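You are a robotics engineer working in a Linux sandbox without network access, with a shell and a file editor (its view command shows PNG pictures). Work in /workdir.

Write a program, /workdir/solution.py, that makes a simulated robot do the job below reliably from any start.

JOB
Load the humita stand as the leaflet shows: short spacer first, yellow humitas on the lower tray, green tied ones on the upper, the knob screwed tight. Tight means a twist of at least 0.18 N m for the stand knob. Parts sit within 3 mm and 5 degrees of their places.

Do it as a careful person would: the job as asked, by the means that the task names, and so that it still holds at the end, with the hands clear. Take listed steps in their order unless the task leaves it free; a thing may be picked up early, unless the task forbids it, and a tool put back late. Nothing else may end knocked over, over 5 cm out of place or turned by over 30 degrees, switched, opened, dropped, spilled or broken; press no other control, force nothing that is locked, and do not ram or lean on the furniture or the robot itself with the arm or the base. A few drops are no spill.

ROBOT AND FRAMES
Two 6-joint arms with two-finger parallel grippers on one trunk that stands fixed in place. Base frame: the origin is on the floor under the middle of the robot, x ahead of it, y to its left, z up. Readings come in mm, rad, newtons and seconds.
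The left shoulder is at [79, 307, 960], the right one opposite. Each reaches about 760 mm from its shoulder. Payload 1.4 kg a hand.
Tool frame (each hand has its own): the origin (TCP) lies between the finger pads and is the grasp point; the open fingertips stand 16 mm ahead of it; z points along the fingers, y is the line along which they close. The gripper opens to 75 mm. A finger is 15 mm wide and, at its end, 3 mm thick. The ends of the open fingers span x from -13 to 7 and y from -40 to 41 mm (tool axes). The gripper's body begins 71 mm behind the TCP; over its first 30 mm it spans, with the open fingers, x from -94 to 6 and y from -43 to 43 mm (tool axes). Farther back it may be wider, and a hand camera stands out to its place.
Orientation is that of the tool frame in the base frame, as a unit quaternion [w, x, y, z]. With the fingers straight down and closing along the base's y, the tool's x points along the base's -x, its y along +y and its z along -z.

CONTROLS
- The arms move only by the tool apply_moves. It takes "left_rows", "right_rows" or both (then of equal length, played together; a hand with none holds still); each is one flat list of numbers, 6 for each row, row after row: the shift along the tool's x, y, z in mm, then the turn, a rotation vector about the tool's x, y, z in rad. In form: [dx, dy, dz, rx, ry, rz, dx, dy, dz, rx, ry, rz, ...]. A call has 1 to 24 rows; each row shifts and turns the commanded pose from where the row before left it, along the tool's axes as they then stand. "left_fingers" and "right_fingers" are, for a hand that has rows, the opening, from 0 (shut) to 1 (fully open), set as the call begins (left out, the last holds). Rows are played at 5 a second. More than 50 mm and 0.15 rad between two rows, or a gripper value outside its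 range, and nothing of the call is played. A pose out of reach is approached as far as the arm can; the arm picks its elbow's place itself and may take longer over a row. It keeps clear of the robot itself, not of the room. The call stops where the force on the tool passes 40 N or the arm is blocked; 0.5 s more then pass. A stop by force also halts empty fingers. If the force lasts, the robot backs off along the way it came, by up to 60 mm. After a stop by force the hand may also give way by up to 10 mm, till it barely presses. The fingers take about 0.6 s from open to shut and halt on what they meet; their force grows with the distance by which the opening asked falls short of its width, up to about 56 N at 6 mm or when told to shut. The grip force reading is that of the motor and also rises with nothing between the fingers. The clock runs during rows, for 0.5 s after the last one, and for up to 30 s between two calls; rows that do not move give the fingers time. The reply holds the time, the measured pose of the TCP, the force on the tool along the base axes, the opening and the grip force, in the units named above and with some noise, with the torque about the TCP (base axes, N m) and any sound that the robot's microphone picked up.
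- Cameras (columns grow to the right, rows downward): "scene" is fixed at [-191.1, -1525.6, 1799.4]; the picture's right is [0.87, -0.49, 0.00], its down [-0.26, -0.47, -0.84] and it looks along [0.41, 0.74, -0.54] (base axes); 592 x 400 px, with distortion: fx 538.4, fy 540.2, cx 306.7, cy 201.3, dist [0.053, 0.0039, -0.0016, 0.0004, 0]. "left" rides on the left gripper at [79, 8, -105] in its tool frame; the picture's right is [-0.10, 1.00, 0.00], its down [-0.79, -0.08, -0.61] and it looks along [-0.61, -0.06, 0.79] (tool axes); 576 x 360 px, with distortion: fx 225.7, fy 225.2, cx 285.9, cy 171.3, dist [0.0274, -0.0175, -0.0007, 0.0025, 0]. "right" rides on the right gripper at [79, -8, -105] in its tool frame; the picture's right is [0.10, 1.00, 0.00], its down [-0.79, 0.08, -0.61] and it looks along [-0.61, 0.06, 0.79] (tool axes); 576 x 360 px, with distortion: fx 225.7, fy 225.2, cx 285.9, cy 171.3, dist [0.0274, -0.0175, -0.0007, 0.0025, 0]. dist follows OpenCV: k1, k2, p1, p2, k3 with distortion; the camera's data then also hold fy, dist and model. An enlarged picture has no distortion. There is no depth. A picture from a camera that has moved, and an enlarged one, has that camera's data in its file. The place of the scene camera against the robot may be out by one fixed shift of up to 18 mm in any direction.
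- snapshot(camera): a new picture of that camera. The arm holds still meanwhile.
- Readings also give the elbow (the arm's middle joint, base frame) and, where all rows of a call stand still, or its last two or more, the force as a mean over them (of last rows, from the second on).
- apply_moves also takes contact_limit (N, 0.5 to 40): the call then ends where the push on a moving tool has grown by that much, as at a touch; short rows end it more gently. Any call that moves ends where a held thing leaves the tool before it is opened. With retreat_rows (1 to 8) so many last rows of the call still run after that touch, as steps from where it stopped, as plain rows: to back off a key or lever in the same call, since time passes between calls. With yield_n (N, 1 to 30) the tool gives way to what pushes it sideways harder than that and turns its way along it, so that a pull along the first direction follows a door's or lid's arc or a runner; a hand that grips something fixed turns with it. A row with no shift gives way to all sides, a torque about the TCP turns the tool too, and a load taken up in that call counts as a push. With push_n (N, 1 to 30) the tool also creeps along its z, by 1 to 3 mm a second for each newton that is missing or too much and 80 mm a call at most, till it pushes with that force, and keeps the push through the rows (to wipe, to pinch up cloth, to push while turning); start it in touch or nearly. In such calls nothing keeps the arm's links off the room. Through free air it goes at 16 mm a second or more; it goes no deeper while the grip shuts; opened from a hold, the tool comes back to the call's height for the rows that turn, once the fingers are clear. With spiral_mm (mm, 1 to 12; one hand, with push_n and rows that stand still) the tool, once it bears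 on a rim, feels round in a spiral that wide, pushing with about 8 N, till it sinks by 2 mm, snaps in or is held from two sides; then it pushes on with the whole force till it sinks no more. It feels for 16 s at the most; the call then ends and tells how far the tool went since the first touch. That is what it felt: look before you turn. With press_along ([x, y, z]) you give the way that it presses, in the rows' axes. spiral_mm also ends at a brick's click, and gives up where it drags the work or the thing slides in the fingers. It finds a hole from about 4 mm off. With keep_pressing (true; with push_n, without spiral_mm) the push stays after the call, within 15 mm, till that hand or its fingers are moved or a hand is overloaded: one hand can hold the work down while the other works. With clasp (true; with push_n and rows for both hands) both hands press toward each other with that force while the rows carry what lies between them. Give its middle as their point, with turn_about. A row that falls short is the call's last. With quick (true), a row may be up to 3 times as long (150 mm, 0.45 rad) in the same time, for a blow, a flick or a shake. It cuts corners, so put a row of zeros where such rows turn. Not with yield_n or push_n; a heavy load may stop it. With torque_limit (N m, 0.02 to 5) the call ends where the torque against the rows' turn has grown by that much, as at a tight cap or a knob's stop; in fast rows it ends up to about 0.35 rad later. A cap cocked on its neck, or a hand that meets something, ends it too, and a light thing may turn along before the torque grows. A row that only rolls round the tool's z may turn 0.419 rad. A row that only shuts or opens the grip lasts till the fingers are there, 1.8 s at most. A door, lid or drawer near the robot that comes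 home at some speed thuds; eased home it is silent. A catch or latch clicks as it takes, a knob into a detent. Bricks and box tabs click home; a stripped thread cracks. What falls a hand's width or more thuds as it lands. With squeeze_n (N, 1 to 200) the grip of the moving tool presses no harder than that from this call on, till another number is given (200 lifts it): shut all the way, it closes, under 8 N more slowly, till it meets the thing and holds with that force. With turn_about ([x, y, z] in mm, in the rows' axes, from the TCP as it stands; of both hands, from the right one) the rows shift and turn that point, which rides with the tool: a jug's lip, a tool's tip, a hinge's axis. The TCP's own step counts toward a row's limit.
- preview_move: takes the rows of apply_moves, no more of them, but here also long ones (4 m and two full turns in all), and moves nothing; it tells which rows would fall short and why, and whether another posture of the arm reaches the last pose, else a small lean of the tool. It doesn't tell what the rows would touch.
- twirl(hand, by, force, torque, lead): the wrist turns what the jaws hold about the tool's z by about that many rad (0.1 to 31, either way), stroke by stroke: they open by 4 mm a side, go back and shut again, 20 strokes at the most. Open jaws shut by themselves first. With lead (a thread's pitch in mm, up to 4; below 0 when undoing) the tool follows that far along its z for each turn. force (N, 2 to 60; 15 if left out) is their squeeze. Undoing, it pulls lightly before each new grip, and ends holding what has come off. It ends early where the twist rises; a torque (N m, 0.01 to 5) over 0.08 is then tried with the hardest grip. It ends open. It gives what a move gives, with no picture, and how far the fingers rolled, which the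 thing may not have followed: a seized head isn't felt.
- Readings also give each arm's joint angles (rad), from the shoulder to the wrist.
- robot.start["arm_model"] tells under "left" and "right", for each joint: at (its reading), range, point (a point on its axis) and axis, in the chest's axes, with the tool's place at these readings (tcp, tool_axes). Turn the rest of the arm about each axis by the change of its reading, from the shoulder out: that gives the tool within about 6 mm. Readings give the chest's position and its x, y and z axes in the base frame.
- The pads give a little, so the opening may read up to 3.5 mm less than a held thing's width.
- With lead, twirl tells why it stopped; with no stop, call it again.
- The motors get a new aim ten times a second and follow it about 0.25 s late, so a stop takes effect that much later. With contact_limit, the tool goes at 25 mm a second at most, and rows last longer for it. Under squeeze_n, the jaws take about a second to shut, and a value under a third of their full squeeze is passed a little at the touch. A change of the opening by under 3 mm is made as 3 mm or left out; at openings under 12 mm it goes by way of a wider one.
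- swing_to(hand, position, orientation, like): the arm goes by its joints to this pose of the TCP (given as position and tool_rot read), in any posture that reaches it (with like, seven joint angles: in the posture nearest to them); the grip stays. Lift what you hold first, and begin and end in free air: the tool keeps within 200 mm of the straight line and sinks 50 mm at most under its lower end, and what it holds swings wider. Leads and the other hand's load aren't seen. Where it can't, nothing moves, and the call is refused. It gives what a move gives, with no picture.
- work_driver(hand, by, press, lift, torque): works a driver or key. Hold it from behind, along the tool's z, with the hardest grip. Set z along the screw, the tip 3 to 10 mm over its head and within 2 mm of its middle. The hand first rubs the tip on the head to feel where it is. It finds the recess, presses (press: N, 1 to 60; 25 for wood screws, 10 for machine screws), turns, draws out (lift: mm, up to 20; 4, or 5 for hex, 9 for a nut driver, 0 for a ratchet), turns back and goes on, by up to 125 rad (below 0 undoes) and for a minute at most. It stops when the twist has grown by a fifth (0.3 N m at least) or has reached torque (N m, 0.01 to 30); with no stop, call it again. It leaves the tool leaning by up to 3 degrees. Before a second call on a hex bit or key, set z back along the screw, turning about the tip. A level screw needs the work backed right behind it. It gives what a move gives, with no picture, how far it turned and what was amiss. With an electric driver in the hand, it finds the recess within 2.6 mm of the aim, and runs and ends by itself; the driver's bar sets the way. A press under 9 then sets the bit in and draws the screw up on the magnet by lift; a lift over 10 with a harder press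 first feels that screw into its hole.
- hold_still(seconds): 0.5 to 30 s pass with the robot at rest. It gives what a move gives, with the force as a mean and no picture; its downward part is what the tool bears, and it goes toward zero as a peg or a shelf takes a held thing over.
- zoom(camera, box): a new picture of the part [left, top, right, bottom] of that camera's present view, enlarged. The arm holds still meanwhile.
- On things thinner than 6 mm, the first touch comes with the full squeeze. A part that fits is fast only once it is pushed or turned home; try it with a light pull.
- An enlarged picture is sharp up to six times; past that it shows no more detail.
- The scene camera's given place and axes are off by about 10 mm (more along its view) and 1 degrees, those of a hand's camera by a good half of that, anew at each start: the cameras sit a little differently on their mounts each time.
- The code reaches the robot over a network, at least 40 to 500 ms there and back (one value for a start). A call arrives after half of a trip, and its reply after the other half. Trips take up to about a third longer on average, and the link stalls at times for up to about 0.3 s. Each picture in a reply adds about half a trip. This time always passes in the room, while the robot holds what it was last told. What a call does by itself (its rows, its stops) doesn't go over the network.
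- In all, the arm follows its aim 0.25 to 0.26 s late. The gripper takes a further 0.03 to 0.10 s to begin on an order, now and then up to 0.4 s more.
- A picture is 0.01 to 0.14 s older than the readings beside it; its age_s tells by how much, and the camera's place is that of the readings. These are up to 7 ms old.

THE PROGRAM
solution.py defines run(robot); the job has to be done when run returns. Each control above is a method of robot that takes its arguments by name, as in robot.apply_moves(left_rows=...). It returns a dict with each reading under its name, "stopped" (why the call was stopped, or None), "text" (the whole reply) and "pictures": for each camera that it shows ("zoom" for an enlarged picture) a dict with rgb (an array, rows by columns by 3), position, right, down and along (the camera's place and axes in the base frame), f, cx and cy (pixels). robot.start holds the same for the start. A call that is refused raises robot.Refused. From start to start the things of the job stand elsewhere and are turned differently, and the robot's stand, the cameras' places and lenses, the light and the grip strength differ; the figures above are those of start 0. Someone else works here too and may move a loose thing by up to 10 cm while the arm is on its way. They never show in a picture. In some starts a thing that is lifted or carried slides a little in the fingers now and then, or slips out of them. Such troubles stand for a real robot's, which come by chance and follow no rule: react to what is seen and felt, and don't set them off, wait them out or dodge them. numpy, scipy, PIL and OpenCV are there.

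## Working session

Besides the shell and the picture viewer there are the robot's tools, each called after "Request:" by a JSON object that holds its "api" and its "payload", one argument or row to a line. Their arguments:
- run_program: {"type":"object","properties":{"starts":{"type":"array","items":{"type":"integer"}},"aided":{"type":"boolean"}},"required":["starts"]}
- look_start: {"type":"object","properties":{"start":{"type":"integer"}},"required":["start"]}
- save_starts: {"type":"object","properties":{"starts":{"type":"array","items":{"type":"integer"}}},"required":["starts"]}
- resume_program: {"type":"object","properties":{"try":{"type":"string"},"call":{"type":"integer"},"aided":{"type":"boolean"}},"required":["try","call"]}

Start 0 reads:
clock: 0.0
left_position: [293.6, 408.2, 962.8]
left_tool_rot: [-0.009, -0.004, 1.0, 0.001]
left_contact_force: [0.1, -0.5, 0.6]
left_moment: [-0.01, -0.01, 0.0]
left_gripper_width: 75.0
left_finger_force: 0.0
left_joint angles: [-0.368, 0.115, 0.0, 1.775, 1.267, 1.578, -0.361]
left_elbow: [107.1, 317.9, 1221.9]
right_position: [324.3, -262.5, 964.1]
right_tool_rot: [0.002, -0.002, 1.0, 0.006]
right_contact_force: [-0.8, 0.0, -0.6]
right_moment: [0.01, -0.01, 0.0]
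right_gripper_width: 75.0
right_finger_force: 0.0
right_joint angles: [0.115, 0.143, 0.0, 1.733, 1.26, 1.56, 0.112]
right_elbow: [117.1, -293.1, 1221.1]
chest position: [0.0, 0.2, 960.1]
chest axes: [[1.0, 0.0, 0.0], [0.0, 1.0, 0.0], [0.0, 0.0, 1.0]]
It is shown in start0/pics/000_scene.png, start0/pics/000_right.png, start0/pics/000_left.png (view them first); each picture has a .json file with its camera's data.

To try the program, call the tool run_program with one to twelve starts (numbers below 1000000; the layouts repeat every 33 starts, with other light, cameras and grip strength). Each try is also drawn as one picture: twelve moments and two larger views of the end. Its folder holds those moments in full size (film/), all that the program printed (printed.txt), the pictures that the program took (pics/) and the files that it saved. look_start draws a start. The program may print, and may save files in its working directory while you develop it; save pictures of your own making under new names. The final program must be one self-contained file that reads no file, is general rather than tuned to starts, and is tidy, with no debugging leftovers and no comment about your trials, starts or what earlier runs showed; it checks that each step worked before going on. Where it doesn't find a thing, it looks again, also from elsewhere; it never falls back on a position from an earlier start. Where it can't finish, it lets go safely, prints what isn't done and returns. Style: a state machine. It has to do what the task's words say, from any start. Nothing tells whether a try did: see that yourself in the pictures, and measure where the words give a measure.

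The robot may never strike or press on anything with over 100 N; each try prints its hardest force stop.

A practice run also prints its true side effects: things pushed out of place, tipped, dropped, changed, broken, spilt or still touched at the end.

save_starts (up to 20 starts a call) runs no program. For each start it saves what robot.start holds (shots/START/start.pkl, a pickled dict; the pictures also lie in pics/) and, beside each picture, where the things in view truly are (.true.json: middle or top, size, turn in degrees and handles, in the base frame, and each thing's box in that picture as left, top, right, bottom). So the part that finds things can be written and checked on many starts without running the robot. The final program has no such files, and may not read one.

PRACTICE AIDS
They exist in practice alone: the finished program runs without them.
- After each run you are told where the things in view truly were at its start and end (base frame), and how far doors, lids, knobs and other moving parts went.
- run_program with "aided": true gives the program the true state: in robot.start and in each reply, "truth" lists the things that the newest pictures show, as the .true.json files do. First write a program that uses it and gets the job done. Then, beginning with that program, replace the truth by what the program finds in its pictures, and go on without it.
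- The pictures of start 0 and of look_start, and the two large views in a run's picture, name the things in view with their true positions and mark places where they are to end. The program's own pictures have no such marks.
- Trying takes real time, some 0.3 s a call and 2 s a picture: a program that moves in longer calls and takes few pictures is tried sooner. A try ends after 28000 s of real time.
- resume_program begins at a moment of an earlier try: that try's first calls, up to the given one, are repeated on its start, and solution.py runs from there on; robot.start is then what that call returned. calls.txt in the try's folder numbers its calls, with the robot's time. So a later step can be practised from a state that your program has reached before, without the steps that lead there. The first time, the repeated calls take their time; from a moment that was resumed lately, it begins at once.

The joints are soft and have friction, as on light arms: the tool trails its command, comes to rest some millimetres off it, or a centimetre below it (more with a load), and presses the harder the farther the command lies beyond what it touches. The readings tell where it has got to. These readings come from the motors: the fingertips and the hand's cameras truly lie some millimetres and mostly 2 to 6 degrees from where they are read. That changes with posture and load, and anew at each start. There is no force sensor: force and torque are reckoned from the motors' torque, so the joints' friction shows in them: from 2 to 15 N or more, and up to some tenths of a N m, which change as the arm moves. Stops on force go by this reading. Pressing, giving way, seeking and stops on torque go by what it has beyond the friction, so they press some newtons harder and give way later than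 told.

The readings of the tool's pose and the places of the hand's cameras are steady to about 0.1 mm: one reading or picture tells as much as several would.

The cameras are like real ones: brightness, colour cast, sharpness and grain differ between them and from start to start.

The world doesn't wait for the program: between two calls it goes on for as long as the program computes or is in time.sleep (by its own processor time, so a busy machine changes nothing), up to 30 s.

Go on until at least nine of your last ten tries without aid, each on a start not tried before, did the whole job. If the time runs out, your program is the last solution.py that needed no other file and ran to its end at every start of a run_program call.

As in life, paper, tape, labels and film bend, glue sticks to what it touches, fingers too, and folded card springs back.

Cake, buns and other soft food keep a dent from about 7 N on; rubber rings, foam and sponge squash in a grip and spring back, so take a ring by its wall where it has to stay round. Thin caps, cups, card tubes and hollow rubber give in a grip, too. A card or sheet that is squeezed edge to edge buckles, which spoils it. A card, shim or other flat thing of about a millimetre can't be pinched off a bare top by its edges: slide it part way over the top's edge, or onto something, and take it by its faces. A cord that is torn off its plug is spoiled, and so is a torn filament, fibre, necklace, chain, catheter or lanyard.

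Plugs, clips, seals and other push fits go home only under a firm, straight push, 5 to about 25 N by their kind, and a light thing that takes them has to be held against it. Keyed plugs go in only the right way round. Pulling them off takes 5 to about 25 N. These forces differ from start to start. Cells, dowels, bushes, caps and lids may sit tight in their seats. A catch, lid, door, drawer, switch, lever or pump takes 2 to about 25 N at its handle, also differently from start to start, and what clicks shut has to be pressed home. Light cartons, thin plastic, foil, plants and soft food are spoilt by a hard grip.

```bash
cd /workdir; ls -laR . | head -50; for f in start0/pics/*.json; do echo $f; cat $f; echo; done; nproc; python3 -c "import numpy, scipy, cv2, PIL; print(numpy.__version__, scipy.__version__, cv2.__version__, PIL.__version__)"
```

```text
.:
total 16
drwxr-xr-x  4 agent agent 4096 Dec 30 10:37 .
drwxr-xr-x 22 root  root  4096 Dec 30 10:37 ..
drwxr-xr-x  2 agent agent 4096 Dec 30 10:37 pics
drwxr-xr-x  3 agent agent 4096 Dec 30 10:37 start0

./pics:
total 8
drwxr-xr-x 2 agent agent 4096 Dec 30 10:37 .
drwxr-xr-x 4 agent agent 4096 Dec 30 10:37 ..

./start0:
total 12
drwxr-xr-x 3 agent agent 4096 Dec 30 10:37 .
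drwxr-xr-x 4 agent agent 4096 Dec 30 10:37 ..
drwxr-xr-x 2 agent agent 4096 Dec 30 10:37 pics

./start0/pics:
total 928
drwxr-xr-x 2 agent agent   4096 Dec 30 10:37 .
drwxr-xr-x 3 agent agent   4096 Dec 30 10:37 ..
-rw-r--r-- 1 agent agent    276 Jan  1  1970 000_left.json
-rw-r--r-- 1 agent agent 298753 Jan  1  1970 000_left.png
-rw-r--r-- 1 agent agent    275 Jan  1  1970 000_right.json
-rw-r--r-- 1 agent agent 294107 Jan  1  1970 000_right.png
-rw-r--r-- 1 agent agent    275 Jan  1  1970 000_scene.json
-rw-r--r-- 1 agent agent 334320 Jan  1  1970 000_scene.png
start0/pics/000_left.json
{"position": [215.3, 415.1, 1068.5], "right": [0.0884, 0.9961, -0.0008], "down": [0.7991, -0.0705, 0.597], "along": [0.5946, -0.0533, -0.8022], "f": 225.7, "cx": 285.9, "cy": 171.3, "fy": 225.2, "dist": [0.0274, -0.0175, -0.0007, 0.0025, 0], "model": "radial", "age_s": 0.118}
start0/pics/000_right.json
{"position": [245.0, -271.6, 1067.8], "right": [-0.1026, 0.9946, 0.0108], "down": [0.7858, 0.0744, 0.614], "along": [0.6099, 0.0715, -0.7893], "f": 225.7, "cx": 285.9, "cy": 171.3, "fy": 225.2, "dist": [0.0274, -0.0175, -0.0007, 0.0025, 0], "model": "radial", "age_s": 0.139}
start0/pics/000_scene.json
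{"position": [-191.1, -1525.6, 1799.4], "right": [0.8734, -0.487, 0.0], "down": [-0.2621, -0.4701, -0.8428], "along": [0.4104, 0.7361, -0.5383], "f": 538.4, "cx": 306.7, "cy": 201.3, "fy": 540.2, "dist": [0.053, 0.0039, -0.0016, 0.0004, 0], "model": "radial", "age_s": 0.109}
2
2.3.5 1.16.1 4.12.0 12.3.0
```

View /workdir/start0/pics/000_scene.png

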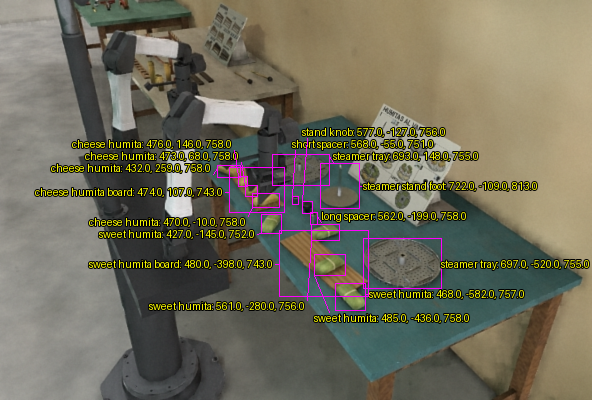

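View /workdir/start0/pics/000_left.png

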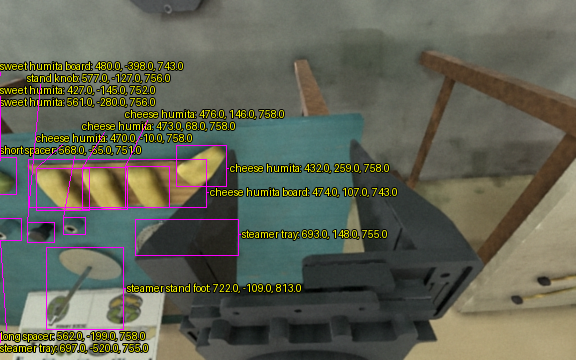

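View /workdir/start0/pics/000_right.png

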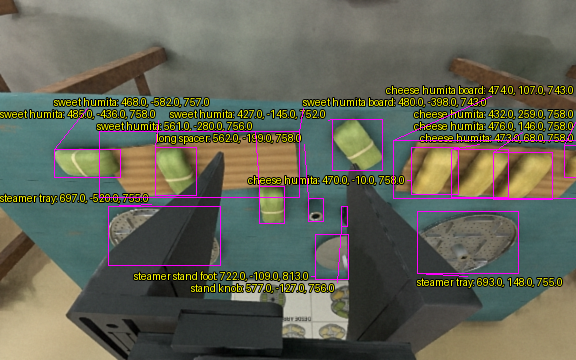

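Request:
{"api": "save_starts", "payload": {
  "starts": [0,1,2,3,4,5,6,7,8,9,10,11,12,13,14,15,16,17,18,19]
}}

```text
shots/0: start.pkl, pics/000_scene.true.json, pics/000_right.true.json, pics/000_left.true.json
shots/1: start.pkl, pics/000_scene.true.json, pics/000_right.true.json, pics/000_left.true.json
shots/2: start.pkl, pics/000_scene.true.json, pics/000_right.true.json, pics/000_left.true.json
shots/3: start.pkl, pics/000_scene.true.json, pics/000_right.true.json, pics/000_left.true.json
shots/4: start.pkl, pics/000_scene.true.json, pics/000_right.true.json, pics/000_left.true.json
shots/5: start.pkl, pics/000_scene.true.json, pics/000_right.true.json, pics/000_left.true.json
shots/6: start.pkl, pics/000_scene.true.json, pics/000_right.true.json, pics/000_left.true.json
shots/7: start.pkl, pics/000_scene.true.json, pics/000_right.true.json, pics/000_left.true.json
shots/8: start.pkl, pics/000_scene.true.json, pics/000_right.true.json, pics/000_left.true.json
shots/9: start.pkl, pics/000_scene.true.json, pics/000_right.true.json, pics/000_left.true.json
shots/10: start.pkl, pics/000_scene.true.json, pics/000_right.true.json, pics/000_left.true.json
shots/11: start.pkl, pics/000_scene.true.json, pics/000_right.true.json, pics/000_left.true.json
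shots/12: start.pkl, pics/000_scene.true.json, pics/000_right.true.json, pics/000_left.true.json
shots/13: start.pkl, pics/000_scene.true.json, pics/000_right.true.json, pics/000_left.true.json
shots/14: start.pkl, pics/000_scene.true.json, pics/000_right.true.json, pics/000_left.true.json
shots/15: start.pkl, pics/000_scene.true.json, pics/000_right.true.json, pics/000_left.true.json
shots/16: start.pkl, pics/000_scene.true.json, pics/000_right.true.json, pics/000_left.true.json
shots/17: start.pkl, pics/000_scene.true.json, pics/000_right.true.json, pics/000_left.true.json
shots/18: start.pkl, pics/000_scene.true.json, pics/000_right.true.json, pics/000_left.true.json
shots/19: start.pkl, pics/000_scene.true.json, pics/000_right.true.json, pics/000_left.true.json
```

Request:
{"api": "look_start", "payload": {
  "start": 1
}}

```text
clock: 0.0
left_position: [291.2, 412.2, 960.5]
left_tool_rot: [-0.011, -0.003, 1.0, 0.003]
left_contact_force: [0.0, 0.3, 0.0]
left_moment: [0.04, 0.0, 0.02]
left_gripper_width: 75.0
left_finger_force: 0.0
left_joint angles: [-0.38, 0.115, 0.0, 1.784, 1.26, 1.585, -0.374]
left_elbow: [107.0, 319.0, 1222.1]
right_position: [300.4, -259.0, 963.6]
right_tool_rot: [0.003, -0.002, 1.0, -0.005]
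right_contact_force: [-0.1, -1.1, -0.5]
right_moment: [0.0, -0.01, 0.0]
right_gripper_width: 75.0
right_finger_force: 0.1
right_joint angles: [0.15, 0.058, 0.0, 1.831, 1.25, 1.583, 0.147]
right_elbow: [95.0, -295.0, 1223.9]
chest position: [0.1, 0.1, 960.0]
chest axes: [[1.0, 0.0, 0.0], [0.0, 1.0, 0.0], [0.0, 0.0, 1.0]]
pictures: runs/002_start1/pics/000_scene.png, runs/002_start1/pics/000_right.png, runs/002_start1/pics/000_left.png
```

```bash
cd /workdir; ls -R shots/0 runs; cat shots/0/pics/000_scene.true.json; echo; python3 -c "
import pickle
d=pickle.load(open('shots/0/start.pkl','rb'))
for k,v in d.items():
    if k=='pictures':
        for c,p in v.items(): print(c,{a:(b.shape if a=='rgb' else b) for a,b in p.items()})
    else: print(k,repr(v))
"
```

```text
runs:
002_start1

runs/002_start1:
pics

runs/002_start1/pics:
000_left.json
000_left.png
000_right.json
000_right.png
000_scene.json
000_scene.png

shots/0:
pics
start.pkl

shots/0/pics:
000_left.json
000_left.png
000_left.true.json
000_right.json
000_right.png
000_right.true.json
000_scene.json
000_scene.png
000_scene.true.json
{"time_s": 0.0, "things": [{"name": "steamer stand foot", "centre": [722.0, -109.0, 813.0], "size": [140.0, 140.0, 146.0], "yaw": 55.0, "tilt": 0, "foot_top_z": [740.0, 886.0], "box": [320, 163, 359, 208]}, {"name": "short spacer", "centre": [568.0, -55.0, 751.0], "size": [25.0, 24.0, 22.0], "yaw": 159.0, "tilt": 0, "foot_top_z": [740.0, 762.0], "box": [292, 196, 298, 204]}, {"name": "steamer tray", "centre": [693.0, 148.0, 755.0], "size": [238.0, 238.0, 30.0], "yaw": -177.0, "tilt": 0, "foot_top_z": [740.0, 770.0], "box": [272, 154, 329, 185]}, {"name": "cheese humita", "centre": [470.0, -10.0, 758.0], "size": [90.0, 44.0, 25.0], "yaw": 1.0, "tilt": 0, "foot_top_z": [746.0, 771.0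], "box": [252, 193, 279, 207]}, {"name": "cheese humita", "centre": [473.0, 68.0, 758.0], "size": [90.0, 44.0, 25.0], "yaw": -6.0, "tilt": 0, "foot_top_z": [746.0, 771.0], "box": [245, 185, 257, 196]}, {"name": "cheese humita", "centre": [476.0, 146.0, 758.0], "size": [90.0, 44.0, 25.0], "yaw": 0.0, "tilt": 0, "foot_top_z": [746.0, 771.0], "box": [238, 176, 247, 186]}, {"name": "cheese humita", "centre": [432.0, 259.0, 758.0], "size": [90.0, 44.0, 25.0], "yaw": -63.0, "tilt": 0, "foot_top_z": [746.0, 771.0], "box": [217, 165, 240, 177]}, {"name": "long spacer", "centre": [562.0, -199.0, 758.0], "size": [25.0, 24.0, 36.0], "yaw": -172.0, "tilt": 0, "foot_top_z": [740.0, 776.0], "box": [310, 212, 317, 224]}, {"name": "steamer tray", "centre": [697.0, -520.0, 755.0], "size": [238.0, 238.0, 30.0], "yaw": 5.0, "tilt": 0, "foot_top_z": [740.0, 770.0], "box": [363, 238, 441, 288]}, {"name": "sweet humita", "centre": [561.0, -280.0, 756.0], "size": [90.0, 44.0, 25.0], "yaw": 4.0, "tilt": 4, "foot_top_z": [740.0, 771.0], "box": [311, 224, 339, 240]}, {"name": "sweet humita", "centre": [427.0, -145.0, 752.0], "size": [90.0, 44.0, 25.0], "yaw": -138.0, "tilt": 0, "foot_top_z": [740.0, 765.0], "box": [261, 214, 281, 233]}, {"name": "sweet humita", "centre": [485.0, -436.0, 758.0], "size": [90.0, 44.0, 25.0], "yaw": 10.0, "tilt": 0, "foot_top_z": [746.0, 771.0], "box": [314, 254, 345, 275]}, {"name": "sweet humita", "centre": [468.0, -582.0, 757.0], "size": [90.0, 44.0, 25.0], "yaw": -85.0, "tilt": 5, "foot_top_z": [740.0, 773.0], "box": [335, 283, 365, 310]}, {"name": "stand knob", "centre": [577.0, -127.0, 756.0], "size": [36.0, 36.0, 33.0], "yaw": -70.0, "tilt": 0, "foot_top_z": [740.0, 773.0], "box": [302, 201, 312, 213]}, {"name": "sweet humita board", "centre": [480.0, -398.0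, 743.0], "size": [320.0, 105.0, 6.0], "yaw": -82.0, "tilt": 0, "foot_top_z": [740.0, 746.0], "box": [279, 230, 368, 296]}, {"name": "cheese humita board", "centre": [474.0, 107.0, 743.0], "size": [320.0, 105.0, 6.0], "yaw": -92.0, "tilt": 0, "foot_top_z": [740.0, 746.0], "box": [229, 167, 284, 212]}]}
stopped None
text 'clock: 0.0\nleft_position: [293.6, 408.2, 962.8]\nleft_tool_rot: [-0.009, -0.004, 1.0, 0.001]\nleft_contact_force: [0.1, -0.5, 0.6]\nleft_moment: [-0.01, -0.01, 0.0]\nleft_gripper_width: 75.0\nleft_finger_force: 0.0\nleft_joint angles: [-0.368, 0.115, 0.0, 1.775, 1.267, 1.578, -0.361]\nleft_elbow: [107.1, 317.9, 1221.9]\nright_position: [324.3, -262.5, 964.1]\nright_tool_rot: [0.002, -0.002, 1.0, 0.006]\nright_contact_force: [-0.8, 0.0, -0.6]\nright_moment: [0.01, -0.01, 0.0]\nright_gripper_width: 75.0\nright_finger_force: 0.0\nright_joint angles: [0.115, 0.143, 0.0, 1.733, 1.26, 1.56, 0.112]\nright_elbow: [117.1, -293.1, 1221.1]\nchest position: [0.0, 0.2, 960.1]\nchest axes: [[1.0, 0.0, 0.0], [0.0, 1.0, 0.0], [0.0, 0.0, 1.0]]'
clock 0.0
left_position [293.6, 408.2, 962.8]
left_tool_rot [-0.009, -0.004, 1.0, 0.001]
left_contact_force [0.1, -0.5, 0.6]
left_moment [-0.01, -0.01, 0.0]
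left_gripper_width 75.0
left_finger_force 0.0
left_joint angles [-0.368, 0.115, 0.0, 1.775, 1.267, 1.578, -0.361]
left_elbow [107.1, 317.9, 1221.9]
right_position [324.3, -262.5, 964.1]
right_tool_rot [0.002, -0.002, 1.0, 0.006]
right_contact_force [-0.8, 0.0, -0.6]
right_moment [0.01, -0.01, 0.0]
right_gripper_width 75.0
right_finger_force 0.0
right_joint angles [0.115, 0.143, 0.0, 1.733, 1.26, 1.56, 0.112]
right_elbow [117.1, -293.1, 1221.1]
chest position [0.0, 0.2, 960.1]
chest axes [[1.0, 0.0, 0.0], [0.0, 1.0, 0.0], [0.0, 0.0, 1.0]]
scene {'position': array([ -191.1, -1525.6,  1799.4]), 'right': array([ 0.8734, -0.487 ,  0.    ]), 'down': array([-0.2621, -0.4701, -0.8428]), 'along': array([ 0.4104,  0.7361, -0.5383]), 'f': 538.4, 'cx': 306.7, 'cy': 201.3, 'fy': 540.2, 'dist': array([ 0.053 ,  0.0039, -0.0016,  0.0004,  0.    ]), 'model': 'radial', 'age_s': 0.109, 'rgb': (400, 592, 3)}
right {'position': array([ 245. , -271.6, 1067.8]), 'right': array([-0.1026,  0.9946,  0.0108]), 'down': array([0.7858, 0.0744, 0.614 ]), 'along': array([ 0.6099,  0.0715, -0.7893]), 'f': 225.7, 'cx': 285.9, 'cy': 171.3, 'fy': 225.2, 'dist': array([ 0.0274, -0.0175, -0.0007,  0.0025,  0.    ]), 'model': 'radial', 'age_s': 0.139, 'rgb': (360, 576, 3)}
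left {'position': array([ 215.3,  415.1, 1068.5]), 'right': array([ 8.840e-02,  9.961e-01, -8.000e-04]), 'down': array([ 0.7991, -0.0705,  0.597 ]), 'along': array([ 0.5946, -0.0533, -0.8022]), 'f': 225.7, 'cx': 285.9, 'cy': 171.3, 'fy': 225.2, 'dist': array([ 0.0274, -0.0175, -0.0007,  0.0025,  0.    ]), 'model': 'radial', 'age_s': 0.118, 'rgb': (360, 576, 3)}
arm_model {'left': {'at': [-0.36914, 0.11467, 0.0, 1.77517, 1.26711, 1.57848, -0.36128], 'range': [[-2.58309, 3.01942], [-1.53589, 2.05949], [0.0, 0.0], [0.03491, 3.05433], [-1.53589, 1.53589], [0.03491, 3.10669], [-2.05949, 2.05949]], 'point': [[60.0, 300.0, -40.9], [78.7, 307.2, 0.0], [78.7, 307.2, 0.0], [106.8, 318.1, 262.3], [341.3, 408.8, 242.4], [377.1, 422.7, 167.8], [339.7, 408.5, 133.1]], 'axis': [[0.0, 0.0, -1.0], [-0.3608, 0.9327, 0.0], [0.0, 0.0, 0.0], [-0.3608, 0.9327, 0.0], [-0.3608, 0.9327, 0.0], [0.9325, 0.3607, -0.0154], [0.0171, -0.0016, 0.9999]], 'slides': [False, False, False, False, False, False, False], 'tcp': [293.4, 408.3, 2.9], 'tool_axes': [[-0.9998, -0.0077, 0.0171], [-0.0077, 1.0, 0.0017], [-0.0171, 0.0016, -0.9999]]}, 'right': {'at': [0.11537, 0.14382, 0.0, 1.73329, 1.25995, 1.55963, 0.11188], 'range': [[-2.58309, 3.01942], [-1.53589, 2.05949], [0.0, 0.0], [0.03491, 3.05433], [-1.53589, 1.53589], [0.03491, 3.10669], [-2.05949, 2.05949]], 'point': [[60.0, -300.0, -40.9], [79.9, -297.7, 0.0], [79.9, -297.7, 0.0], [117.5, -293.3, 261.3], [367.5, -264.3, 244.6], [407.0, -259.8, 170.8], [367.9, -263.9, 135.3]], 'axis': [[0.0, 0.0, 1.0], [-0.1152, 0.9933, 0.0], [0.0, 0.0, 0.0], [-0.1152, 0.9933, 0.0], [-0.1152, 0.9933, 0.0], [-0.9933, -0.1152, -0.0045], [0.0032, 0.0117, -0.9999]], 'slides': [False, False, False, False, False, False, False], 'tcp': [324.3, -262.5, 4.2], 'tool_axes': [[-1.0, -0.0035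, -0.0032], [-0.0035, 0.9999, 0.0117], [0.0032, 0.0117, -0.9999]]}}
```

View /workdir/runs/002_start1/pics/000_scene.png

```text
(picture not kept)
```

Request:
{"api": "save_starts", "payload": {
  "starts": [20,21,22,23,24,25,26,27,28,29,30,31,32]
}}

```text
shots/20: start.pkl, pics/000_scene.true.json, pics/000_right.true.json, pics/000_left.true.json
shots/21: start.pkl, pics/000_scene.true.json, pics/000_right.true.json, pics/000_left.true.json
shots/22: start.pkl, pics/000_scene.true.json, pics/000_right.true.json, pics/000_left.true.json
shots/23: start.pkl, pics/000_scene.true.json, pics/000_right.true.json, pics/000_left.true.json
shots/24: start.pkl, pics/000_scene.true.json, pics/000_right.true.json, pics/000_left.true.json
shots/25: start.pkl, pics/000_scene.true.json, pics/000_right.true.json, pics/000_left.true.json
shots/26: start.pkl, pics/000_scene.true.json, pics/000_right.true.json, pics/000_left.true.json
shots/27: start.pkl, pics/000_scene.true.json, pics/000_right.true.json, pics/000_left.true.json
shots/28: start.pkl, pics/000_scene.true.json, pics/000_right.true.json, pics/000_left.true.json
shots/29: start.pkl, pics/000_scene.true.json, pics/000_right.true.json, pics/000_left.true.json
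shots/30: start.pkl, pics/000_scene.true.json, pics/000_right.true.json, pics/000_left.true.json
shots/31: start.pkl, pics/000_scene.true.json, pics/000_right.true.json, pics/000_left.true.json
shots/32: start.pkl, pics/000_scene.true.json, pics/000_right.true.json, pics/000_left.true.json
```

```bash
cd /workdir; mkdir -p dev; cat > dev/mont.py <<'E'
import pickle,numpy as np,cv2,sys
def load(s): return pickle.load(open(f'/workdir/shots/{s}/start.pkl','rb'))
for k,rg in enumerate([range(0,9),range(9,18)]):
    ims=[load(s)['pictures']['scene']['rgb'] for s in rg]
    print([i.shape for i in ims])
    ims=[cv2.resize(i,(592,400)) for i in ims]
    M=np.vstack([np.hstack(ims[i:i+3]) for i in (0,3,6)])
    cv2.imwrite(f'/workdir/dev/m{k}.png',M[:,:,::-1])
E
python3 dev/mont.py
```

```text
[(400, 592, 3), (400, 592, 3), (400, 592, 3), (400, 592, 3), (400, 592, 3), (400, 592, 3), (400, 592, 3), (400, 592, 3), (400, 592, 3)]
[(400, 592, 3), (400, 592, 3), (400, 592, 3), (400, 592, 3), (400, 592, 3), (400, 592, 3), (400, 592, 3), (400, 592, 3), (400, 592, 3)]
```

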